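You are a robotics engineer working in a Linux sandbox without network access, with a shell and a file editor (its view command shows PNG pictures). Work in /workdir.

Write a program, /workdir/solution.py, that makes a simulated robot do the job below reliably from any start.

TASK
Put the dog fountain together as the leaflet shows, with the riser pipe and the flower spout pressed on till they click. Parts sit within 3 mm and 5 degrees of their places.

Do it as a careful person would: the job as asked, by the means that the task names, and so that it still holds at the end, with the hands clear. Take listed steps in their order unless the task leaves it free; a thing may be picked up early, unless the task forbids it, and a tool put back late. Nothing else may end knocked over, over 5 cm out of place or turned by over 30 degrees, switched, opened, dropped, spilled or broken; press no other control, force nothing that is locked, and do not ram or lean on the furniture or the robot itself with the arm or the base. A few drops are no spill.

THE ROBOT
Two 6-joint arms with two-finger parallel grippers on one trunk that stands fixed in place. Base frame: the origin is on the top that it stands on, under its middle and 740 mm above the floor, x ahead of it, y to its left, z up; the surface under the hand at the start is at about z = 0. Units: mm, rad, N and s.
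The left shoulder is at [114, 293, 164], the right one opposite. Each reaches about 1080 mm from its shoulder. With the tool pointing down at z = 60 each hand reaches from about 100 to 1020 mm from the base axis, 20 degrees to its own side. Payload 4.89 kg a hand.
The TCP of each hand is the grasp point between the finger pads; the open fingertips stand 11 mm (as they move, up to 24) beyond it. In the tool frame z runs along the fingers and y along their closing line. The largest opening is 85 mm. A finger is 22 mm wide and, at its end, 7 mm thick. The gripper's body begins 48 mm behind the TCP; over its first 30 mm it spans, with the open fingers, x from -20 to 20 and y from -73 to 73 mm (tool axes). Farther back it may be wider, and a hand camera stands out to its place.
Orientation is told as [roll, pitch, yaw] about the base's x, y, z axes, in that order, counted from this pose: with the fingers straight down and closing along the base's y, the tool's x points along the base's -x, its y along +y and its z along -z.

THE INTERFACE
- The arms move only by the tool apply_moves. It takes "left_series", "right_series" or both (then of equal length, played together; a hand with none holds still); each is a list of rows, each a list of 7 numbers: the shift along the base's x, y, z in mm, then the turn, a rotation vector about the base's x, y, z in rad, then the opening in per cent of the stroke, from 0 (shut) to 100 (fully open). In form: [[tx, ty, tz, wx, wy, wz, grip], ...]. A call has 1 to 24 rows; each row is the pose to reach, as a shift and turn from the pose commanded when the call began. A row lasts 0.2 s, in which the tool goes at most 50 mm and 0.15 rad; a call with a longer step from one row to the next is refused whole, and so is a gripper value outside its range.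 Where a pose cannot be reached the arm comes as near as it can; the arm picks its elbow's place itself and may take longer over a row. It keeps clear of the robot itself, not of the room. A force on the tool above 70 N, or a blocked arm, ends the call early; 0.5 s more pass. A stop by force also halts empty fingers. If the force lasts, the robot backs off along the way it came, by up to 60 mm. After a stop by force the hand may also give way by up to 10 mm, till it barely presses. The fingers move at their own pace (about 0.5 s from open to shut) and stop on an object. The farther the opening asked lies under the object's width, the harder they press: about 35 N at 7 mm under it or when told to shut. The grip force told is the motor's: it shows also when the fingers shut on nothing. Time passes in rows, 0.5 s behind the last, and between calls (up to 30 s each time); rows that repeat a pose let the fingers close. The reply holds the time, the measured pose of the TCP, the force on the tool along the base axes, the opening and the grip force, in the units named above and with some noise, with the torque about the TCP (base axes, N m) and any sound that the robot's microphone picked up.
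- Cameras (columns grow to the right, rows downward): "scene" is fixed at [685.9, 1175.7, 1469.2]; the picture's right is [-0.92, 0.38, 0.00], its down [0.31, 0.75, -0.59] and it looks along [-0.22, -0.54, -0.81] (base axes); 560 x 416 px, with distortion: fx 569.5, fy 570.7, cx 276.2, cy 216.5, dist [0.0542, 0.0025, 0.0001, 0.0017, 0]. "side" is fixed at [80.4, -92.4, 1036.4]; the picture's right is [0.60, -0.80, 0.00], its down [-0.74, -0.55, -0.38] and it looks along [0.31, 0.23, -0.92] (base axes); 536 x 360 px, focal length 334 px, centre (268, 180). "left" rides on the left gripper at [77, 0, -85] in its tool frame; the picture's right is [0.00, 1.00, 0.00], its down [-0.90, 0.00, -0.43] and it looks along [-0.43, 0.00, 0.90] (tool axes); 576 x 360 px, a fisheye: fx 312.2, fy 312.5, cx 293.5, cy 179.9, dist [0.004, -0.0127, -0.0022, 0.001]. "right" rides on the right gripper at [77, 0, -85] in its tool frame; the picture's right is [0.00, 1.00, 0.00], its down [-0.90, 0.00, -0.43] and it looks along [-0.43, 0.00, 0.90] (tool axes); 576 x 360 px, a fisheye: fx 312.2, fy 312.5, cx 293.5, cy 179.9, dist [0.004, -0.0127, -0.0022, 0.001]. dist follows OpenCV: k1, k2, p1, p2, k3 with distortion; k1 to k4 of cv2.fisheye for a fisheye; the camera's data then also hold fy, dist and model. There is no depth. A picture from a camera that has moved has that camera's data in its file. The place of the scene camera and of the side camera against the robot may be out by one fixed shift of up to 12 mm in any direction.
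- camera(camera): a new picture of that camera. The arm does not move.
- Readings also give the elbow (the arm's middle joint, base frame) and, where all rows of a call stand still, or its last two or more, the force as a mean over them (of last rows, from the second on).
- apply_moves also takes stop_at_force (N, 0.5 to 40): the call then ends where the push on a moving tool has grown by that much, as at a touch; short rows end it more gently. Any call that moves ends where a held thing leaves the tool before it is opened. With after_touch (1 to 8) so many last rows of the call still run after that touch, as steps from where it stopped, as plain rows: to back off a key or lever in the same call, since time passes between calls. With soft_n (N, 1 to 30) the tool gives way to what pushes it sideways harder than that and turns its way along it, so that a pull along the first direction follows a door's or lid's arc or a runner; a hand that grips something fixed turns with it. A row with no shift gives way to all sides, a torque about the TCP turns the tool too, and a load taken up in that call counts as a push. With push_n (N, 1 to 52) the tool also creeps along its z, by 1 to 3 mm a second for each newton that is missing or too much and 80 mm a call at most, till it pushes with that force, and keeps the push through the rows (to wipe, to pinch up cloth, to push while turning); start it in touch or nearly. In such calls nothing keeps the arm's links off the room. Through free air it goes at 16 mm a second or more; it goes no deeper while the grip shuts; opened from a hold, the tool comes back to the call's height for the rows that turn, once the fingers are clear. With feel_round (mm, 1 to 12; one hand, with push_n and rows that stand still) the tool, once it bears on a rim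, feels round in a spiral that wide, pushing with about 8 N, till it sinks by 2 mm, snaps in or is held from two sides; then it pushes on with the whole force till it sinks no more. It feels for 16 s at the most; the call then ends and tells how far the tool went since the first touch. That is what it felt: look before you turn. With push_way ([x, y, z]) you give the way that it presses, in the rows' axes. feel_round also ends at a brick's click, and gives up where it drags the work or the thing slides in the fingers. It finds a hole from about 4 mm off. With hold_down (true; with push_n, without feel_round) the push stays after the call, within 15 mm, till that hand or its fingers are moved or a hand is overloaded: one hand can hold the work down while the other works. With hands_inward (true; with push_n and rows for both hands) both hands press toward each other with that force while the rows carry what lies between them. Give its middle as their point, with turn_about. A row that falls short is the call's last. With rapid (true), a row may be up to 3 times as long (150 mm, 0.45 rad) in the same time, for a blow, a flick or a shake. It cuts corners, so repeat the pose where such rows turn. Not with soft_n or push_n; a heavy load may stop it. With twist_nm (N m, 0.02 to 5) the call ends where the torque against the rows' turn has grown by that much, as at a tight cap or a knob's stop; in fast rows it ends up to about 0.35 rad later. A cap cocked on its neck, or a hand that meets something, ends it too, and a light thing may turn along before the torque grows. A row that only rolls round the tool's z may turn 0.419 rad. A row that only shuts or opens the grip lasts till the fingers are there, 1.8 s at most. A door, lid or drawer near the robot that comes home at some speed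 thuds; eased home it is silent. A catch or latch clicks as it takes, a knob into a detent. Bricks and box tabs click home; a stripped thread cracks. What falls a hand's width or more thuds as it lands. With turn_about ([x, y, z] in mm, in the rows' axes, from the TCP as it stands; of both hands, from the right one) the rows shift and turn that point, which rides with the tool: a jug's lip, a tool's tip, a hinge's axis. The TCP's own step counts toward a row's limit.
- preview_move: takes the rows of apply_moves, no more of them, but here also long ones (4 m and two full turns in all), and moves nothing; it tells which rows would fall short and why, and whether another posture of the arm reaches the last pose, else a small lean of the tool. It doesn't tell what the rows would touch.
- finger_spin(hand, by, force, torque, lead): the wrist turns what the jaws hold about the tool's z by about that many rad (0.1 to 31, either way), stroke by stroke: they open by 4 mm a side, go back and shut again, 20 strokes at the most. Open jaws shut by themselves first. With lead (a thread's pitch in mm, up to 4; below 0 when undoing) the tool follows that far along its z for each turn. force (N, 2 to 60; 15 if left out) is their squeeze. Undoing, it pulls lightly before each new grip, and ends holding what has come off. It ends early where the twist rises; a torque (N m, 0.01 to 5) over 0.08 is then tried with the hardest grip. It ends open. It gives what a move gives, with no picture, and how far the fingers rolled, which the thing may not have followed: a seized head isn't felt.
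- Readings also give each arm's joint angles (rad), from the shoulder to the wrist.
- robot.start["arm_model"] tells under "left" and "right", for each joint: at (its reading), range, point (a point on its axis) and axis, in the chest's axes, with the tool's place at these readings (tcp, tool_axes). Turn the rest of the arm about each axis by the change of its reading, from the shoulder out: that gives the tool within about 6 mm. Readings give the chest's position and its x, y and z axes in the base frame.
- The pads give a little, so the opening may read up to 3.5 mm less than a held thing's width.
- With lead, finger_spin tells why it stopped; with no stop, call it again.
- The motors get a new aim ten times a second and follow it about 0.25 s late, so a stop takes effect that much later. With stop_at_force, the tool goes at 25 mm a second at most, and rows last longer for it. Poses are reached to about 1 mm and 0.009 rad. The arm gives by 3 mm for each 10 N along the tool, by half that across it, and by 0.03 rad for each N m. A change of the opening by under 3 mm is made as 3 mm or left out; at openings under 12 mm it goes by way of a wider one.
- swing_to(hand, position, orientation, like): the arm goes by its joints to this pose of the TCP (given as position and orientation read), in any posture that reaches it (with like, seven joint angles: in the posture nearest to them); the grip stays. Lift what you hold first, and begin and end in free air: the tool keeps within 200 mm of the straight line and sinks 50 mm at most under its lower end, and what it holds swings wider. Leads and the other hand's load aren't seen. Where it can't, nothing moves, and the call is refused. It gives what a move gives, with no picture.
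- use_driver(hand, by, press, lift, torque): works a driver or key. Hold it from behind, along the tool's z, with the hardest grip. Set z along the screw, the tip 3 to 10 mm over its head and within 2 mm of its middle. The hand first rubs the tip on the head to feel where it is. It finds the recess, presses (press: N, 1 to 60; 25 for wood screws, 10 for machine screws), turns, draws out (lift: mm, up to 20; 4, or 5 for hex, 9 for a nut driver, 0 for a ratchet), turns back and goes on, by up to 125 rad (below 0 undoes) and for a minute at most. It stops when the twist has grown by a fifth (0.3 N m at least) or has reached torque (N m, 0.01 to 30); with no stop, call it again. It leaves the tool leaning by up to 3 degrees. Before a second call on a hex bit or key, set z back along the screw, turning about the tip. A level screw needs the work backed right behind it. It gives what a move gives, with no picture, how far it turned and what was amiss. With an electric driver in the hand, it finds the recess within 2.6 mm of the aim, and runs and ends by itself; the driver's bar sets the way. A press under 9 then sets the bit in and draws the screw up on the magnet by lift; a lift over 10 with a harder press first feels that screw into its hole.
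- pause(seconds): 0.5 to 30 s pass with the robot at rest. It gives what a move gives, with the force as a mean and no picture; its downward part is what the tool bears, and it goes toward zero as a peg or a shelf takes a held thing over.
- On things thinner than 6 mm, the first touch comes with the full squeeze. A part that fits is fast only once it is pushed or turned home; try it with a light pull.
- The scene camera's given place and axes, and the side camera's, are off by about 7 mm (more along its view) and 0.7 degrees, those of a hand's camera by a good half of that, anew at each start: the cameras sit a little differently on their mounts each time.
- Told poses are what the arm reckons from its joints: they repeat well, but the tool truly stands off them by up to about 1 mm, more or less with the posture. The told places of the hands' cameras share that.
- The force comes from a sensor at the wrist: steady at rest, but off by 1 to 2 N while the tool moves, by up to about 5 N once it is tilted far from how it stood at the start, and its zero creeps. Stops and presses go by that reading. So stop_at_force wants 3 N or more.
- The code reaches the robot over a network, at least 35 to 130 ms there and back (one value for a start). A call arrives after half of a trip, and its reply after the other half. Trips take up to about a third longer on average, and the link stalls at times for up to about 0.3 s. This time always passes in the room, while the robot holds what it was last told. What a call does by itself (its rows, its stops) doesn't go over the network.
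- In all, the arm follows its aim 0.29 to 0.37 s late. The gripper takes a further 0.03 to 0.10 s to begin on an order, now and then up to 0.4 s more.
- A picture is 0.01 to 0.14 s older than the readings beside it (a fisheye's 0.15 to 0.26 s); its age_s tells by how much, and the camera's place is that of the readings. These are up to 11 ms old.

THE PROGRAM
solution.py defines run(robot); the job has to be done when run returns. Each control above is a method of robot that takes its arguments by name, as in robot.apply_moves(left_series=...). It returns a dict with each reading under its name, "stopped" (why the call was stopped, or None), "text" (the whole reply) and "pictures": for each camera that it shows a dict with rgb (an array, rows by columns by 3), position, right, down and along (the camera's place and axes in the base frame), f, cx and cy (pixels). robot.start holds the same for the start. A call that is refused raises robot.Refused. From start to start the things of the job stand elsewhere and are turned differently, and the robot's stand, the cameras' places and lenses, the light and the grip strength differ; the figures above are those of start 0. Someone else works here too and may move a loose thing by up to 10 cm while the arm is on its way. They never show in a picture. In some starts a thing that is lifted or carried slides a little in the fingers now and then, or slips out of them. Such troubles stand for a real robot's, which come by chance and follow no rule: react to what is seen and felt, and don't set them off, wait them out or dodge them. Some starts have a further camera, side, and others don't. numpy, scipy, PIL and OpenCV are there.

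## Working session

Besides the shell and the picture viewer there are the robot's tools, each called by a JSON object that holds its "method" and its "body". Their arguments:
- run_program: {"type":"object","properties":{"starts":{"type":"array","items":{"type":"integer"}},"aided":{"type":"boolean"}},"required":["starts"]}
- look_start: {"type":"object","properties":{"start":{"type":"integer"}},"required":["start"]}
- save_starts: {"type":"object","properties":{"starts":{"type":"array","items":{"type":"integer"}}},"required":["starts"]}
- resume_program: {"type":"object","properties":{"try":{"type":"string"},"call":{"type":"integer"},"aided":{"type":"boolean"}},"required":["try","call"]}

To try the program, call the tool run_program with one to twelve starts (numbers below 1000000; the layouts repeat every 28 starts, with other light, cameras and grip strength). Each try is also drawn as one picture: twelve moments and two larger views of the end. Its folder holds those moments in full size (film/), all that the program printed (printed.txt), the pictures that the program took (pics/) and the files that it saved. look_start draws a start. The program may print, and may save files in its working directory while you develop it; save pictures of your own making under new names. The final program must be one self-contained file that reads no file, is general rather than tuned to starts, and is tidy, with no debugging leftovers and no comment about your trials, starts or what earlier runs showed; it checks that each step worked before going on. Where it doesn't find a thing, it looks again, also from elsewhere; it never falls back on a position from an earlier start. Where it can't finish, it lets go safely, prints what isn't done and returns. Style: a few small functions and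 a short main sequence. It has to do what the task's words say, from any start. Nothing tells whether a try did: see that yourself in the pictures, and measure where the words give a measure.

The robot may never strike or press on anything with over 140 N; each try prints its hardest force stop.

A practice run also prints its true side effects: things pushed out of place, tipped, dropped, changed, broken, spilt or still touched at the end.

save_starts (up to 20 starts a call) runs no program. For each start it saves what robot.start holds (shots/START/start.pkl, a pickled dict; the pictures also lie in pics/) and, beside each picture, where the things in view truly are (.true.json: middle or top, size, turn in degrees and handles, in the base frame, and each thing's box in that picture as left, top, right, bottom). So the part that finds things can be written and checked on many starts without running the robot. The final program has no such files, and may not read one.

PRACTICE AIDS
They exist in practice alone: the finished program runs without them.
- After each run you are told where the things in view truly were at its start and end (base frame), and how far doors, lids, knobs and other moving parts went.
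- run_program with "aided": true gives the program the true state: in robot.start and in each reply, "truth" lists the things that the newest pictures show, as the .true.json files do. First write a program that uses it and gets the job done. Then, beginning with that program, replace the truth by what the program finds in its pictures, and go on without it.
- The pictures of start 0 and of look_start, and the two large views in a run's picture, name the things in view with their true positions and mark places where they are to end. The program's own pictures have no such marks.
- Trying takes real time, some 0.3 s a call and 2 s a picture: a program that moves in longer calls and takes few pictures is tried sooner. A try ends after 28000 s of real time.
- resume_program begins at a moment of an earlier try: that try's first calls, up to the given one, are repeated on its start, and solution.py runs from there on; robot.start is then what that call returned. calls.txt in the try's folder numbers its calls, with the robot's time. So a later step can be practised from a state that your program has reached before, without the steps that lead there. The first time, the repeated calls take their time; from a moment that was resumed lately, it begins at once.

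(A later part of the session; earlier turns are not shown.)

```bash
cd /workdir/runs; for s in 1 11; do echo "### $s"; awk '/===== riser/{f=1} /===== flower/{f=0} f' 010_start$s/printed.txt | grep -v "pick_up\|      fit" | cut -c1-190 | sed 's/; the commanded pose.*//; s/gap [0-9.]* //; s/ \[0\.[0-9 ][0-9 ] .*//; s/t=[0-9.]* //; s/  */ /g' ; done
```

```text
### 1
===== riser pipe
 search 27 riser pipe [([326.9, -279.8], -0.0, 0.99)] 0.2s
 [85] look 29 sight_fountain right at [252.6 143.2 174.7 -0. 0. ] [([253.0, 143.0, 158.0], 152.0, 0, [125.0, 191.0])]
 in hand [-0. -0.02 -0.14] 0.8
 search 29 basin [([253.1, 141.9], -0.0, 1.0)] 0.0s
 [87] look 30 put_in right at [253.5 141.8 112.9 -0. 0. ] [([254.0, 142.0, 96.0], 152.0, 0, [63.0, 129.0])]
 in hand
 [89] move {'stop_at_force': 6.0} at [253.6 141.9 90.3 -0. 0. ] F [-0.5 0.8 1.4] ['stopped in row 7 (right hand): touch']
 stopped over the seat by 1.91 off [ 0.12 -0.16]
 [90] move {'stop_at_force': 15} at [253.7 142.1 89. -0. 0. ] F [-0.7 0.1 -0.6] ['heard: snap', 'stopped in row 5 (right hand): touch']
 [94] look 31 install right at [253.4 141.9 154.7 -0. 0. ] [([254.0, 142.0, 72.0], 153.0, 0, [39.0, 105.0])]
 check [ 0.06 -0.22 0.49] 1.0
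===== filter plate
 search 32 filter plate [([273.5, 383.7], 1.927, 0.76)] 0.3s
 [111] look 34 sight_fountain left at [257.1 276.3 156.5 -0.01 0.24] [([253.0, 277.0, 136.0], -48.0, 0, [124.0, 147.0])]
 in hand
 search 34 basin [([252.8, 142.8], -0.0, 0.97), ([252.7, 142.8], -0.0, 0.97), ([252.7, 142.8], -0.0, 0.97)] 0.0s
 [113] look 35 put_in left at [255.1 139.5 148.7 -0.89 0.24] [([253.0, 142.0, 128.0], -99.0, 0, [117.0, 139.0])]
 in hand [-0.16 -0.13 0.26] 0.76
 [115] move {'stop_at_force': 6.0} at [256. 139.9 76.6 -0.89 0.24] F [-0.1 0.7 2.1] ['stopped in row 20 (left hand): touch']
 stopped over the seat by 0.06 off [ 0.27 -0.15]
 [119] look 36 install left at [255.9 140. 141.7 -0.89 0.24] [([254.0, 143.0, 56.0], -98.0, 0, [45.0, 67.0])]
 check [ 0.14 -0.12 -0.74] 0.62
===== carbon filter
 search 37 carbon filter [([429.8, -42.4], 2.895, 0.99), ([425.7, -58.7], 2.89, 0.6), ([435.1, -20.9], 2.906, 0.55)] 0.2s
 [130] look 39 sight_fountain right at [252.7 142.3 148.3 1.57 0. ] [([452.0, 315.0, 9.0], -1.0, 0, [0.0, 17.0]), ([253.0, 143.0, 133.0], 90.0, 0, [125.0, 142.0])]
 in hand [-0.98 0. -0.6 ] 0.73
 search 39 basin [([252.6, 141.4], -0.0, 0.93), ([252.6, 141.4], -0.0, 0.93)] 0.0s
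 pocket [253.07 141.55 45. ] 1.442 1.0
 [132] look 40 put_in right at [247.3 90. 90.8 1.44 0. ] [([452.0, 315.0, 9.0], -1.0, 0, [0.0, 17.0]), ([247.0, 90.0, 76.0], 82.0, 0, [67.0, 85.0])]
 in hand [-0.85 0.11 -0.71] 0.69
 [134] move {'stop_at_force': 6.0} at [247.3 90.1 78.5 1.45 0.01] F [-1. 1.1 1. ] ['stopped in row 5 (right hand): touch']
 stopped over the seat by 6.19 off
 [135] look 41 lower_in right at [247.3 90.1 78.5 1.45 0.01] [([452.0, 315.0, 9.0], -1.0, 0, [0.0, 17.0]), ([247.0, 90.0, 64.0], 83.0, 0, [55.0, 72.0])]
 in hand [-0.53 0.06 -1.36] 0.69
 [136] move {'push_n': 9, 'feel_round': 3, 'push_way': [0, 0, -1]} at [245.8 88.8 72.6 1.44 -0. ] F [-0.7 0.4 1.9] ['the right tool went since the first touch: [-
 felt round to [-0.96 -1.19 -0.36]
 [140] look 42 install right at [245.6 88.5 137.5 1.44 -0. ] [([452.0, 315.0, 9.0], -1.0, 0, [0.0, 17.0]), ([246.0, 89.0, 57.0], 82.0, 0, [48.0, 65.0])]
 check [-1.2 -2.31 0.26] 0.71
===== carbon filter
 search 43 carbon filter [([451.5, 315.2], -0.01, 1.0), ([451.3, 303.5], -0.009, 0.71), ([451.5, 324.7], -0.009, 0.7)] 0.2s
 [151] look 45 sight_fountain left at [253. 140.9 148.7 -1.58 -0.01] [([253.0, 140.0, 134.0], -90.0, 0, [125.0, 142.0]), ([246.0, 89.0, 57.0], 82.0, 0, [48.0, 65.0])]
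 in hand [-0.69 0.01 0.9 ] 0.82
 search 45 basin [([252.4, 143.0], -0.0, 0.93)] 0.0s
 pocket [252.23 141.36 45. ] -1.707 1.0
 [153] look 46 put_in left at [259.6 193. 89.7 -1.72 -0.01] [([260.0, 192.0, 75.0], -98.0, 0, [66.0, 83.0]), ([246.0, 89.0, 57.0], 82.0, 0, [48.0, 65.0])]
 in hand [-0.47 0.07 0.97] 0.8
 [155] move {'stop_at_force': 6.0} at [260.1 192. 78.4 -1.73 -0.01] F [0.1 0.5 1.2] ['stopped in row 4 (left hand): touch']
 stopped over the seat by 7.98 off [ 0.02 -0.42]
 [156] look 47 lower_in left at [260.1 192. 78.4 -1.73 -0.01] [([260.0, 191.0, 63.0], -99.0, 0, [55.0, 72.0]), ([246.0, 89.0, 57.0], 82.0, 0, [48.0, 65.0])]
 in hand [-0.14 0.02 1.69] 0.76
 [157] move {'push_n': 9, 'feel_round': 3, 'push_way': [0, 0, -1]} at [259. 196.1 72.6 -1.71 -0. ] F [0. 0.2 1.2] ['the left tool went since the first touch: [-1.3,
 felt round to [-0.71 3.69 2.9 ]
 [161] look 48 install left at [258.4 196.2 137.1 -1.71 -0. ] [([259.0, 196.0, 57.0], -98.0, 0, [48.0, 65.0]), ([245.0, 91.0, 57.0], 82.0, 0, [48.0, 65.0])]
 check [-1.61 2.94 0.21] 0.83
===== drinking dish
 search 49 drinking dish [([266.0, -98.0], -0.0, 1.0)] 0.0s
 [172] look 51 sight_fountain right at [252.3 8.3 154.2 0. -0. ] [([253.0, 8.0, 136.0], -90.0, 0, [124.0, 148.0])]
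 in hand [-0. 0.06 -0.11] 0.79
 search 51 basin [([253.0, 140.9], -0.0, 0.94), ([253.0, 140.9], -0.0, 0.94), ([253.0, 140.9], -0.0, 0.94)] 0.0s
 [174] look 52 put_in right at [252.9 141.1 146.1 0. -0. ] [([254.0, 141.0, 128.0], -90.0, 0, [116.0, 140.0])]
 in hand [ 0. -0.22 -0.13] 1.0
 [176] move {'stop_at_force': 6.0} at [253.2 141.3 123.2 0. -0. ] F [-0.9 0.7 -2.1] ['stopped in row 7 (right hand): touch']
 stopped over the seat by 23.97 off [ 0.17 -0.11]
 [177] look 53 lower_in right at [253.2 141.3 123.2 0. -0. ] [([254.0, 141.0, 105.0], -90.0, 0, [94.0, 117.0])]
 in hand [-0. 0.09 0.06] 1.0
 [178] move {'push_n': 9, 'feel_round': 3, 'push_way': [0, 0, -1]} at [255.8 142. 123.3 -0.01 0. ] F [-2.2 0.5 3.6] ['the right tool went since the first touch: [2
 felt round to [ 2.65 0.79 24.27]
 [181] look 54 sight_fountain right at [253.4 5.7 152. 0.02 -0.01] [([254.0, 5.0, 134.0], -89.0, 1, [120.0, 148.0])]
 in hand [ 0. -0.13 -0.4 ] 0.55
 search 54 basin [([251.5, 141.9], -0.0, 0.97), ([251.5, 141.9], -0.0, 0.97), ([251.5, 141.9], -0.0, 0.97)] 0.0s
 [183] look 55 put_in right at [252.2 141.7 144.7 0.02 -0.01] [([253.0, 142.0, 127.0], -89.0, 1, [113.0, 141.0])]
 in hand [-0. 0.25 0.13] 0.65
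 [185] move {'stop_at_force': 6.0} at [251.8 141.9 123.3 0.02 -0.01] F [-0.6 0.3 -1.7] ['stopped in row 7 (right hand): touch']
 stopped over the seat by 24.33 off
 [186] look 56 lower_in right at [251.8 141.9 123.3 0.02 -0.01] [([253.0, 142.0, 105.0], -89.0, 0, [94.0, 117.0])]
 in hand [-0. 0.03 0.01] 1.0
 [187] move {'push_n': 9, 'feel_round': 3, 'push_way': [0, 0, -1]} at [253.8 143.4 98.4 0.03 0. ] F [-0.2 0.6 -1.6] ['the right tool went since the first touch: [1
 felt round to [ 2.15 1.14 -0.69]
 [191] look 57 install right at [253.6 143.3 163.8 0.03 -0. ] [([254.0, 143.0, 81.0], -88.0, 0, [70.0, 92.0])]
 check [ 1.93 0.55 -0.48] 0.93
### 11
===== riser pipe
 search 27 riser pipe [([203.4, -257.8], -0.0, 0.95)] 0.0s
 [104] look 29 sight_fountain right at [292.9 141. 176.5 0. 0.12] [([291.0, 141.0, 158.0], 125.0, 0, [125.0, 191.0])]
 in hand [ 0. -0.21 2.47] 0.82
 search 29 basin [([291.3, 140.5], -0.0, 0.97)] 0.0s
 [106] look 30 put_in right at [293.9 140.7 112.3 0. 0.12] [([292.0, 141.0, 94.0], 125.0, 0, [60.0, 127.0])]
 in hand [ 0. -0.17 1.9 ] 0.76
 [108] move {'stop_at_force': 6.0} at [293.6 140.7 92.1 0. 0.12] F [ 0.3 -0.4 0.7] ['stopped in row 7 (right hand): touch']
 stopped over the seat by 3.3 off [-0.13 0.11]
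 [109] move {'stop_at_force': 15} at [293.8 140.8 90.9 0. 0.12] F [-0.3 -0.1 -0.6] ['heard: snap', 'stopped in row 5 (right hand): touch']
 [113] look 31 install right at [293.3 140.4 156.5 0. 0.12] [([291.0, 141.0, 72.0], 124.0, 0, [39.0, 105.0])]
 check [-0.17 -0.4 1.79] 0.93
===== filter plate
 search 32 filter plate [([245.8, 374.2], 2.091, 0.78)] 0.2s
 [130] look 34 sight_fountain left at [295.5 275.9 156.6 0.01 0.23] [([292.0, 275.0, 136.0], -48.0, 0, [124.0, 148.0])]
 in hand [ 0. -0.21 0.5 ] 0.76
 search 34 basin [([290.5, 141.6], -0.0, 0.98), ([290.5, 141.6], -0.0, 0.98)] 0.0s
 [132] look 35 put_in left at [293.2 138.2 148. -0.86 0.23] [([290.0, 141.0, 128.0], -98.0, 0, [116.0, 139.0])]
 in hand [-0.4 -0.34 0.48] 0.74
 [134] move {'stop_at_force': 6.0} at [294. 138.7 76.4 -0.86 0.24] F [0.7 0. 0.5] ['stopped in row 20 (left hand): touch']
 stopped over the seat by 0.17 off [ 0.46 -0.21]
 [138] look 36 install left at [293.8 138.6 141.5 -0.86 0.24] [([291.0, 141.0, 56.0], -97.0, 0, [45.0, 67.0])]
 check [ 0.31 -0.63 -0.6 ] 0.66
===== carbon filter
 search 37 carbon filter [([428.9, 82.8], 0.108, 0.99), ([430.7, 66.3], 0.107, 0.59), ([418.2, 81.6], 0.113, 0.59)] 0.2s
 [148] look 39 sight_fountain left at [290.9 142.4 148.2 1.56 0.01] [([494.0, 164.0, 9.0], -5.0, 0, [0.0, 17.0]), ([291.0, 143.0, 129.0], 89.0, 1, [120.0, 138.0])]
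 in hand [ 0.11 -0. -3.28] 0.82
 search 39 basin [([290.2, 141.2], -0.0, 0.96)] 0.0s
 pocket [290.52 140.91 45. ] 1.459 1.0
 [150] look 40 put_in left at [285. 89.7 94.1 1.45 0. ] [([494.0, 164.0, 9.0], -5.0, 0, [0.0, 17.0]), ([285.0, 90.0, 75.0], 83.0, 1, [66.0, 84.0])]
 in hand [-0.24 0.03 -3.81] 0.83
 [152] move {'stop_at_force': 6.0} at [285.9 89.4 76. 1.45 0. ] F [-0.2 0.3 0.9] ['stopped in row 7 (left hand): touch']
 stopped over the seat by 0.9 off [ 0.27 -0.55]
 [156] look 41 install left at [285.8 89.7 140.8 1.45 0. ] [([494.0, 164.0, 9.0], -5.0, 0, [0.0, 17.0]), ([286.0, 90.0, 57.0], 83.0, 0, [48.0, 65.0])]
 check
===== carbon filter
 search 42 carbon filter [([492.5, 163.5], 3.053, 1.0), ([491.5, 151.6], -0.088, 0.71), ([493.7, 176.2], -0.087, 0.59)] 0.2s
 [166] look 44 sight_fountain left at [290. 141.5 148.6 -1.57 0. ] [([290.0, 141.0, 134.0], -90.0, 0, [125.0, 142.0]), ([286.0, 90.0, 57.0], 83.0, 0, [48.0, 65.0])]
 in hand [-0.98 0. 1.47] 0.78
 search 44 basin [([290.3, 141.7], -0.0, 0.96)] 0.0s
 pocket [290.88 141.22 45. ] -1.708 0.98
 [168] look 45 put_in left at [298.8 193. 89.6 -1.71 -0. ] [([298.0, 192.0, 75.0], -98.0, 0, [66.0, 83.0]), ([286.0, 90.0, 57.0], 83.0, 0, [48.0, 65.0])]
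 in hand [-0.91 0.13 2.2 ] 0.72
 [170] move {'stop_at_force': 6.0} at [298.7 193. 78.4 -1.72 -0. ] F [0.2 0.2 0.7] ['stopped in row 4 (left hand): touch']
 stopped over the seat by 8.89 off
 [171] look 46 lower_in left at [298.7 193. 78.4 -1.72 -0. ] [([299.0, 192.0, 63.0], -98.0, 0, [55.0, 72.0]), ([286.0, 90.0, 57.0], 83.0, 0, [48.0, 65.0])]
 in hand [-0.89 0.13 1.82] 0.85
 [172] move {'push_n': 9, 'feel_round': 3, 'push_way': [0, 0, -1]} at [298.5 193.4 72.6 -1.72 0.01] F [-0.2 -0.1 1.1] ['the left tool went since the first touch: [-0
 felt round to [-0.02 0.82 2.71]
 [176] look 47 install left at [298.6 193.4 137.6 -1.72 0.01] [([298.0, 193.0, 57.0], -98.0, 0, [48.0, 65.0]), ([285.0, 90.0, 57.0], 82.0, 0, [48.0, 65.0])]
 check [-0.43 -0.07 0.44] 0.91
===== drinking dish
 search 48 drinking dish [([296.5, -91.2], -0.0, 1.0)] 0.0s
 [187] look 50 sight_fountain right at [290.1 7.6 154.2 0.01 0. ] [([290.0, 8.0, 136.0], -84.0, 0, [124.0, 147.0])]
 in hand [-0. 0.32 0.16] 0.8
 search 50 basin [([292.0, 141.2], -0.0, 0.97), ([292.0, 141.2], -0.0, 0.97), ([292.0, 141.2], -0.0, 0.97)] 0.0s
 [189] look 51 put_in right at [292.4 141. 146. 0.01 0. ] [([292.0, 141.0, 128.0], -84.0, 0, [116.0, 139.0])]
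 in hand [ 0. -0.12 0.3 ] 0.99
 [191] move {'stop_at_force': 6.0} at [291.9 141.9 123.8 0.01 0. ] F [-0.5 -0.5 -1.9] ['stopped in row 7 (right hand): touch']
 stopped over the seat by 24.7 off [-0.12 0.1 ]
 [192] look 52 lower_in right at [291.9 141.9 123.8 0.01 0. ] [([291.0, 142.0, 105.0], -84.0, 0, [94.0, 117.0])]
 in hand [-0. 0.05 0.27] 0.98
 [193] move {'push_n': 9, 'feel_round': 3, 'push_way': [0, 0, -1]} at [292.8 143.5 123.6 -0.01 0. ] F [-1.1 -2.3 6.7] ['the right tool went since the first touch: [0
 felt round to [ 0.83 1.81 24.48]
 [196] look 53 sight_fountain right at [291.9 6.7 151.3 0.02 0. ] [([291.0, 7.0, 133.0], -83.0, 1, [120.0, 145.0])]
 in hand [-0. 0.01 0.19] 0.81
 search 53 basin [([291.6, 140.9], -0.0, 0.94), ([291.6, 140.9], -0.0, 0.94), ([291.5, 140.9], -0.0, 0.94)] 0.0s
 [198] look 54 put_in right at [291.3 141.6 144.7 0.02 0. ] [([291.0, 142.0, 125.0], -76.0, 1, [113.0, 138.0])]
 in hand [-0. 0.07 -0.14] 0.99
 [200] move {'stop_at_force': 6.0} at [291.3 141.7 106.4 0.02 0. ] F [-0.3 -0.5 -2.4] ['stopped in row 12 (right hand): touch']
 stopped over the seat by 6.86 off [-0.25 0.41]
 [201] look 55 lower_in right at [291.3 141.7 106.4 0.02 0. ] [([291.0, 142.0, 81.0], -74.0, 0, [70.0, 92.0])]
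 in hand [ 0. -0.03 -6.11] 0.88
 [205] look 56 install right at [291.5 141.7 170.9 0.02 0. ] [([291.0, 142.0, 81.0], -74.0, 0, [70.0, 92.0])]
 check [-0.18 0.02 0.37] 0.8
```

```bash
cd /workdir/dev && ls && cat build.sh && cat p1_models.py
```

```text
ba.py
ba2.py
ba3.py
build.sh
exp1.py
exp2.py
fshape.py
geo.py
lib0.py
lv.py
mont.py
p1_models.py
p2_vision.py
p3_arm.py
p4_main.py
p4_old.txt
p9_dev.py
r2.py
rect.py
rz.py
slides.py
st.pkl
st2.pkl
t2.py
t3.py
t4.py
t5.py
t6.py
t7.py
th.py
tv.py
x1.py
x_harness.py
z.py
#!/bin/bash
cd /workdir/dev
cat p1_models.py p2_vision.py p3_arm.py p4_main.py "$@" > ../solution.py && python -m py_compile ../solution.py && echo built
"""Puts the dog fountain together in the order of its leaflet.

The parts are found by fitting edge models to the pictures of the hand cameras,
whose mounts are calibrated on the basin first. Units: mm, rad, N.
"""
from collections import namedtuple
from dataclasses import dataclass

import cv2
import numpy as np
from scipy.spatial.transform import Rotation

UP = np.array([0.0, 0.0, 1.0])


class Pose(namedtuple("Pose", "rot pos")):
    """A rigid frame: a 3 x 3 rotation and a position."""

    def __call__(self, points):
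        return np.asarray(points) @ self.rot.T + self.pos

    def __matmul__(self, other):
        return Pose(self.rot @ other.rot, self(other.pos))

    def inverse(self):
        return Pose(self.rot.T, -self.rot.T @ self.pos)

    def nudged(self, twist, axes=np.eye(3)):
        """Shifted by twist[:3] and turned about its origin by twist[3:], both in the given axes."""
        return Pose(turn_by(axes @ twist[3:]) @ self.rot, self.pos + axes @ twist[:3])

    @property
    def yaw(self):
        return np.arctan2(-self.rot[0, 1], self.rot[1, 1])

    @property
    def tilt(self):
        return np.arccos(np.clip(self.rot[2, 2], -1, 1))


def turn_by(vector):
    return Rotation.from_rotvec(vector).as_matrix()


def upright(x, y, z=0.0, yaw=0.0):
    return Pose(turn_by(yaw * UP), np.array([x, y, z], float))


def wrap(angle, period):
    return (angle + period / 2) % period - period / 2


def unit(vectors):
    return vectors / (np.linalg.norm(vectors, axis=-1, keepdims=True) + 1e-9)


def apart(a, b):
    """The level distance between two points."""
    return np.hypot(a[0] - b[0], a[1] - b[1])


# ---------------------------------------------------------------- the parts

# A mix of red, green and blue that is higher just inside an edge than just outside it.
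LIGHT, DARK = (1, 0, 0), (-1, 0, 0)
PALE, BLACK, GREY = (0, 1, 0), (0, -1, 0), (1, -1, 0)
SKY, NAVY, NOT_NAVY, YELLOW = (-1, 0, 1), (0, -1, 1), (0, 1, -1), (1, 0, -1)


def facing(points, outward, eye, arc):
    """Which points lie on the arc that is 'near' to the eye, 'far' from it, or on either."""
    toward = (unit(eye - points) * outward).sum(1)
    return {"near": toward > 0.03, "far": toward < 0.03, "all": toward < 2}[arc]


def ring(radius, z, colour, arc="all", rounding=0.0):
    """A level circle about the part's axis, or the outline of a round lip on that circle."""
    angles = np.linspace(0, 2 * np.pi, int(np.clip(2.5 * radius, 20, 100)), endpoint=False)
    outward = np.c_[np.cos(angles), np.sin(angles), 0 * angles]
    points, along = radius * outward + z * UP, np.cross(UP, outward)

    def seen_from(eye):
        keep = facing(points, outward, eye, arc)
        bulge = rounding * unit(np.cross(along, eye - points))
        return (points + bulge)[keep], outward[keep], along[keep], colour
    return seen_from


def flanks(radius, low, high, colour):
    """The two lines that bound an upright cylinder in a picture."""
    heights = np.arange(low, high, 3.0)

    def seen_from(eye):
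        spread = np.arccos(min(1, radius / (np.hypot(*eye[:2]) + 1e-9)))
        angles = np.repeat(np.arctan2(eye[1], eye[0]) + np.array([-spread, spread]), len(heights))
        outward = np.c_[np.cos(angles), np.sin(angles), 0 * angles]
        points = radius * outward + np.tile(heights, 2)[:, None] * UP
        keep = np.full(len(points), spread > 1.1)
        return points[keep], outward[keep], np.tile(UP, (keep.sum(), 1)), colour
    return seen_from


def lines(segments, z, colour, arc="all", spacing=4.0):
    """Level straight edges, each with its inside on its left."""
    points, along = [], []
    for start, end in np.array(segments, float):
        count = max(1, round(np.linalg.norm(end - start) / spacing))
        for share in (np.arange(count) + 1) / (count + 1):
            points.append([*(start + share * (end - start)), z])
            along.append([*unit(end - start), 0])
    points, along = np.array(points), np.array(along)
    outward = np.cross(along, UP)

    def seen_from(eye):
        keep = facing(points, outward, eye, arc)
        return points[keep], outward[keep], along[keep], colour
    return seen_from


def oblong(half_x, half_y, x=0.0, y=0.0):
    corners = [(x + half_x, y - half_y), (x + half_x, y + half_y),
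               (x - half_x, y + half_y), (x - half_x, y - half_y)]
    return list(zip(corners, corners[1:] + corners[:1]))


def petals():
    corners = np.array([(13, -5.7, 0), (18.8, -8.1, 0), (26.4, 0, 0), (18.8, 8.1, 0), (13, 5.7, 0)])
    turned = [upright(0, 0, yaw=k * np.pi / 3)(corners)[:, :2] for k in range(6)]
    return [pair for petal in turned for pair in zip(petal, petal[1:])]


@dataclass(frozen=True, eq=False)
class Part:
    """A part in its own frame, whose origin is the middle of its foot."""
    name: str
    edges: list
    solids: list          # (radius, low z, high z) of cylinders that hide what lies behind them
    radius: float
    height: float
    period: float = 0.0   # the turn after which it looks the same; 0 if it is round
    width: float = 0.0    # between the fingers
    tips: float = 0.0     # height of the fingertips over its foot when it is held
    entry: float = 0.0    # height of its foot where it first meets the fountain
    seat: float = 0.0     # height of its foot in the finished fountain
    grip: float = 0.0     # the opening asked of the fingers
    snaps: bool = False


def slats(x):
    """The dark slots in the floor of a pocket whose middle lies at x."""
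    return lines([side for k in range(8) for side in oblong(14.1, 1.45, x, 7.4 * (k - 3.5))], 3.4, DARK, spacing=14)


POCKET_OFFSET = 52.0  # from the middle of the filter plate

RIM = Part("basin", [ring(92.3, 73.8, SKY, rounding=6.1)], [], 98, 78)
BASIN = Part("basin", [*RIM.edges, ring(28, 14.8, PALE, "far"), ring(22, 12.4, BLACK)], [], 98, 78)
PUMP = Part("pump", [ring(20, 27.5, BLACK, "far"), ring(20, 27.5, GREY, "near"), ring(19.9, 0.5, BLACK, "near")],
            [(19.5, 0, 27)], 20, 42, width=40, tips=10, entry=15, seat=9)
SLEEVE = Part("foam sleeve", [ring(28.2, 21.7, NAVY, "far"), ring(20.3, 21.6, NOT_NAVY, "near"),
                              ring(28, -0.3, NAVY, "near"), flanks(28.1, 3, 20, NAVY)],
              [(28, 0, 22)], 28, 22, width=54, tips=5, entry=51, seat=15, grip=50)
RISER = Part("riser pipe", [ring(3.2, 65.5, DARK), ring(5.6, 65.1, LIGHT, "far"), ring(13.2, 3.5, LIGHT, "far"),
                            ring(12.9, 1.6, LIGHT, "near"), flanks(8.2, 28, 55, LIGHT)],
             [(8, 0, 56), (5.6, 56, 65)], 13, 66, width=16, tips=26, entry=51, seat=39, snaps=True)
PLATE = Part("filter plate", [ring(88.1, 7.5, LIGHT, rounding=1.8), ring(8.9, 21.2, DARK),
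                              slats(-POCKET_OFFSET), slats(POCKET_OFFSET)],
             [(89, 0, 3), (16, 0, 21)], 89, 22, period=np.pi, width=32, tips=6, entry=105, seat=45)
POCKET = Part("pocket", [slats(-POCKET_OFFSET)], [], 89, 10, period=2 * np.pi)
FILTER = Part("carbon filter", [lines(oblong(17.2, 30.25), 16.9, DARK), lines(oblong(19.7, 32.7), 16.3, LIGHT, "far"),
                                lines(oblong(19.8, 33), 0.8, LIGHT, "near")],
              [(19, 0, 16)], 39, 17, period=np.pi, width=66, tips=6, entry=55, seat=48)
DISH = Part("drinking dish", [ring(99.1, 8.9, LIGHT), ring(16.3, 21.6, LIGHT, "far"), ring(8.8, 21.7, DARK)],
            [(98, 0, 2), (16, 0, 22)], 99, 22, width=32, tips=6, entry=105, seat=70)
FLOWER = Part("flower spout", [lines(petals(), 24.4, YELLOW), ring(3.7, 33.3, DARK)],
              [(11, 0, 29)], 25, 33, period=np.pi / 3, width=43, tips=10, entry=105, seat=95, snaps=True)
STEPS = [PUMP, SLEEVE, RISER, PLATE, FILTER, FILTER, DISH, FLOWER]
```

```bash
cd /workdir/dev && cat p2_vision.py
```

```text
# ---------------------------------------------------------------- seeing

Outline = namedtuple("Outline", "points outward along colour")
Matches = namedtuple("Matches", "points pixels normals found")
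Sighting = namedtuple("Sighting", "pose quality")

ON_TABLE = np.array([20, 20, 0, 0, 0, 0.3])           # how far a fit may move a pose, along and about each axis
IN_FINGERS = np.array([0, 0.7, 1, 0, 0, 0.012])
IN_BASIN = np.array([1, 1, 0, 0, 0, 0.03])
MOUNT_PLAY = np.array([6, 6, 6, 0.012, 0.012, 0.012])


def finger_reach(gap):
    """How far the fingertips stand beyond the TCP at this opening."""
    return np.sqrt(57.15 ** 2 - (gap / 2 - 5.2) ** 2) - 32.9


def finger_boxes(gap, margin):
    """The lowest and highest corners of boxes round the pads, fingers and links, in the tool's frame."""
    tip, pad = finger_reach(gap), gap / 2
    boxes = np.array([[(-11, pad, tip - 38), (11, pad + 9, tip)], [(-12, pad, tip - 38), (12, pad + 20, tip - 10)],
                      [(-20, pad + 2, -60), (20, pad + 36, tip - 30)]]) + [[-margin], [margin]]
    return np.concatenate([boxes, np.sort(boxes * (1, -1, 1), axis=1)])


def behind_boxes(points, eye, boxes):
    ends = (boxes[:, :, None] - eye) / (points - eye + 1e-9)
    first, last = ends.min(1).max(-1), ends.max(1).min(-1)
    return ((first < last) & (first < 1) & (last > 0)).any(0)


def hidden(points, eye, solids):
    """Which points lie behind one of the upright cylinders."""
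    rays = eye - points
    result = np.zeros(len(points), bool)
    for radius, low, high in solids:
        ends = (np.array([[low + 0.6], [high - 0.6]]) - points[:, 2]) / (rays[:, 2] + 1e-9)
        first, last = np.maximum(ends.min(0), 0), np.minimum(ends.max(0), 1)
        nearest = -(points * rays)[:, :2].sum(1) / ((rays[:, :2] ** 2).sum(1) + 1e-9)
        closest = points + np.clip(nearest, first, last)[:, None] * rays
        result |= (first < last) & (np.hypot(closest[:, 0], closest[:, 1]) < radius - 0.6)
    return result


def outline(part, eye):
    """The points of the part's edges that an eye sees, all in the part's frame."""
    pieces = [edge(eye) for edge in part.edges]
    columns = [np.concatenate([piece[k] for piece in pieces]) for k in range(3)]
    columns.append(np.concatenate([np.tile(piece[3], (len(piece[0]), 1)) for piece in pieces]))
    shown = ~hidden(columns[0], eye, part.solids)
    return Outline(*(column[shown] for column in columns))


def sample(image, pixels):
    flat = pixels.reshape(len(pixels), -1, 2).astype(np.float32)
    return cv2.remap(image, flat, None, cv2.INTER_LINEAR).reshape(pixels.shape[:-1] + image.shape[2:])


class View:
    """A picture from a hand's fisheye camera, with the place of the tool that took it."""

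    def __init__(self, picture, tool, gap, mount):
        self.lens, self.tool, self.gap, self.mount = picture, tool, gap, mount
        self.image = cv2.GaussianBlur(np.asarray(picture["rgb"], np.float32) / 255, (0, 0), 0.8)
        axes = Rotation.from_matrix(np.array([picture[key] for key in ("right", "down", "along")]).T)
        self.told = Pose(axes.as_matrix(), np.array(picture["position"], float))
        self.screens = []  # (pose, solids) of things that stand in the way

    @property
    def camera(self):
        return self.told.nudged(self.mount, self.told.rot)

    def project(self, points):
        local = self.camera.inverse()(points)
        off_axis = np.hypot(local[..., 0], local[..., 1]) + 1e-9
        angle = np.arctan2(off_axis, local[..., 2])
        scale = angle * np.polyval([*self.lens["dist"][::-1], 1], angle ** 2) / off_axis
        focal, centre = (self.lens["f"], self.lens["fy"]), (self.lens["cx"], self.lens["cy"])
        return local[..., :2] * scale[..., None] * focal + centre

    def frames(self, pixels):
        return np.all((pixels > 4) & (pixels < np.array(self.image.shape[1::-1]) - 5), axis=-1)

    def shows(self, points):
        """Which points lie in the picture and behind neither the fingers nor a screen."""
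        eye, into = self.camera.pos, self.tool.inverse()
        boxes = finger_boxes(self.gap, 0.5 if self.mount.any() else 9)
        result = self.frames(self.project(points)) & ~behind_boxes(into(points), into(eye), boxes)
        for pose, solids in self.screens:
            result &= ~hidden(pose.inverse()(points), pose.inverse()(eye), solids)
        return result

    def edges(self, part, pose):
        """The part's outline with its pixels and their outward normals."""
        seen = outline(part, pose.inverse()(self.camera.pos))
        pixels, ahead, outside = self.project(pose(seen.points + np.stack([0 * seen.along, seen.along, seen.outward]) / 2))
        normals = unit((ahead - pixels)[:, ::-1] * (1, -1))
        normals *= np.where((normals * (outside - pixels)).sum(1) < 0, -1, 1)[:, None]
        return seen, pixels, normals

    def contrast(self, inner, outer, colour):
        """How much more of an edge's colour there is at the inner pixels, for the light there."""
        a, b = sample(self.image, inner), sample(self.image, outer)
        return ((a - b) * colour[:, None]).sum(-1), (a + b).mean(-1) / 2 + 0.1


def match(part, pose, view, window):
    """Looks for each point of the outline along its normal, up to window pixels away."""
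    seen, pixels, normals = view.edges(part, pose)
    shown = view.shows(pose(seen.points))
    if not shown.any():
        return Matches(np.zeros((0, 3)), np.zeros((0, 2)), np.zeros((0, 2)), np.zeros(0, bool))
    pixels, normals = pixels[shown], normals[shown]
    steps = np.arange(-window - 0.5, window + 0.6, 0.5)
    probes = pixels[:, None] + steps[:, None] * normals[:, None]
    step, light = view.contrast(probes - normals[:, None], probes + normals[:, None], seen.colour[shown])
    before, at, after = step[:, :-2], step[:, 1:-1], step[:, 2:]
    strength = at / light[:, 1:-1] * ((at >= before) & (at > after))
    rows = np.arange(len(pixels))
    best = rows, np.argmax(np.tanh(strength / 0.2) * np.exp(-0.5 * (steps[1:-1] / window) ** 2), axis=1)
    bend = np.minimum(before[best] - 2 * at[best] + after[best], -1e-9)
    offset = steps[1:-1][best[1]] + np.clip(0.25 * (before[best] - after[best]) / bend, -0.5, 0.5)
    return Matches(seen.points[shown], pixels + offset[:, None] * normals, normals, strength[best] > 0.025)


def misses(matches, pose, view):
    """How many pixels each matched point lies off its edge."""
    off = ((view.project(pose(matches.points)) - matches.pixels) * matches.normals).sum(1)
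    return off[matches.found]


def solve(residuals, values, play, scale):
    """A few robust Gauss-Newton steps on values that are expected to lie within play of zero."""
    free = np.diag(play)[play > 0]
    for _ in range(3):
        now = residuals(values)
        slopes = np.array([(residuals(values + 1e-4 * step) - now) / 1e-4 for step in free])
        weighted = slopes / (1 + (now / scale) ** 2) / (2 * scale) ** 2
        pull = weighted @ now + (values[play > 0] / play[play > 0])
        values = values - np.linalg.solve(weighted @ slopes.T + np.eye(len(free)), pull) @ free
    return values


def quality(part, pose, view):
    """The share of the visible outline that lies on an edge in the picture."""
    slack = 0.8 + 0.25 * view.lens["f"] / np.linalg.norm(view.camera.pos - pose([0, 0, part.height / 2]))
    matches = match(part, pose, view, 2)
    return (np.abs(misses(matches, pose, view)) < slack).sum() / max(len(matches.found), 20)


def fit(part, guess, view, play=ON_TABLE, axes=np.eye(3), windows=(6, 4, 2.5, 2)):
    """Moves the guessed pose till the part's outline lies on the edges in the picture."""
    play = play * [1, 1, 1, 1, 1, part.period > 0]
    twist = np.zeros(6)
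    for window in windows:
        matches = match(part, guess.nudged(twist, axes), view, window)
        twist = solve(lambda t: misses(matches, guess.nudged(t, axes), view), twist, play, window / 3.5)
    pose = guess.nudged(twist, axes)
    return Sighting(pose, quality(part, pose, view))


def rough_scores(part, pose, view, shifts):
    """How well the picture agrees with the part's outline at each of many shifts of a pose."""
    seen, pixels, normals = view.edges(part, pose)
    some = slice(None, None, max(1, len(pixels) // 45))
    probes = pixels[some, None] + view.project(pose.pos + shifts) - view.project(pose.pos)
    across = 1.5 * normals[some, None]
    step, light = view.contrast(probes - across, probes + across, seen.colour[some])
    shown = view.frames(probes) & view.shows(pose(seen.points[some]))[:, None]
    return (np.tanh(step / light / 0.15) * shown).sum(0) / np.maximum(shown.sum(0), 0.7 * len(probes))


def search(part, view, centre, reach, z=0.0):
    """The likeliest places of the upright part within reach of a point, best first."""
    pitch = np.clip((view.camera.pos[2] - z) / 130, 1, 3)
    shifts = np.mgrid[-6:6, -6:6, 0:1].reshape(3, -1).T * pitch
    spans = [np.arange(-np.ceil(half / pitch / 12), half / pitch / 12 + 0.5) for half in np.broadcast_to(reach, 2)]
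    tiles = np.stack(np.meshgrid(*spans, [0]), -1).reshape(-1, 3) * 12 * pitch + [centre[0], centre[1], z]
    ranked = []
    for tile in tiles[view.frames(view.project(tiles))]:
        for yaw in np.arange(0, part.period or 0.1, np.pi / 18):
            scores = rough_scores(part, upright(*tile, yaw), view, shifts)
            ranked.append((scores.max(), *(tile + shifts[scores.argmax()]), yaw))
    guesses = []
    for _, *place in sorted(ranked, reverse=True):
        if len(guesses) < 6 and all(apart(place, other) > 10 for other in guesses):
            guesses.append(place)
    sightings = [fit(part, upright(*place), view, windows=(5, 4, 3, 2)) for place in guesses]
    return sorted(sightings, key=lambda sighting: -sighting.quality)


def fit_mount(views, basin):
    """Finds how the camera truly sits on the hand from several views of the basin."""
    def residuals(values):
        for view in views:
            view.mount = values[:6]
        return np.concatenate([misses(m, basin.nudged(values[6:]), view) for m, view in zip(matches, views)])

    values = np.r_[views[0].mount, np.zeros(6)]
    for window in (24, 14, 8, 4, 2.5, 2):
        matches = [match(BASIN, basin.nudged(values[6:]), view, window) for view in views]
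        values = solve(residuals, values, np.r_[MOUNT_PLAY, 20, 20, 0, 0, 0, 0], window / 5)
        residuals(values)
    return values[:6], basin.nudged(values[6:])
```

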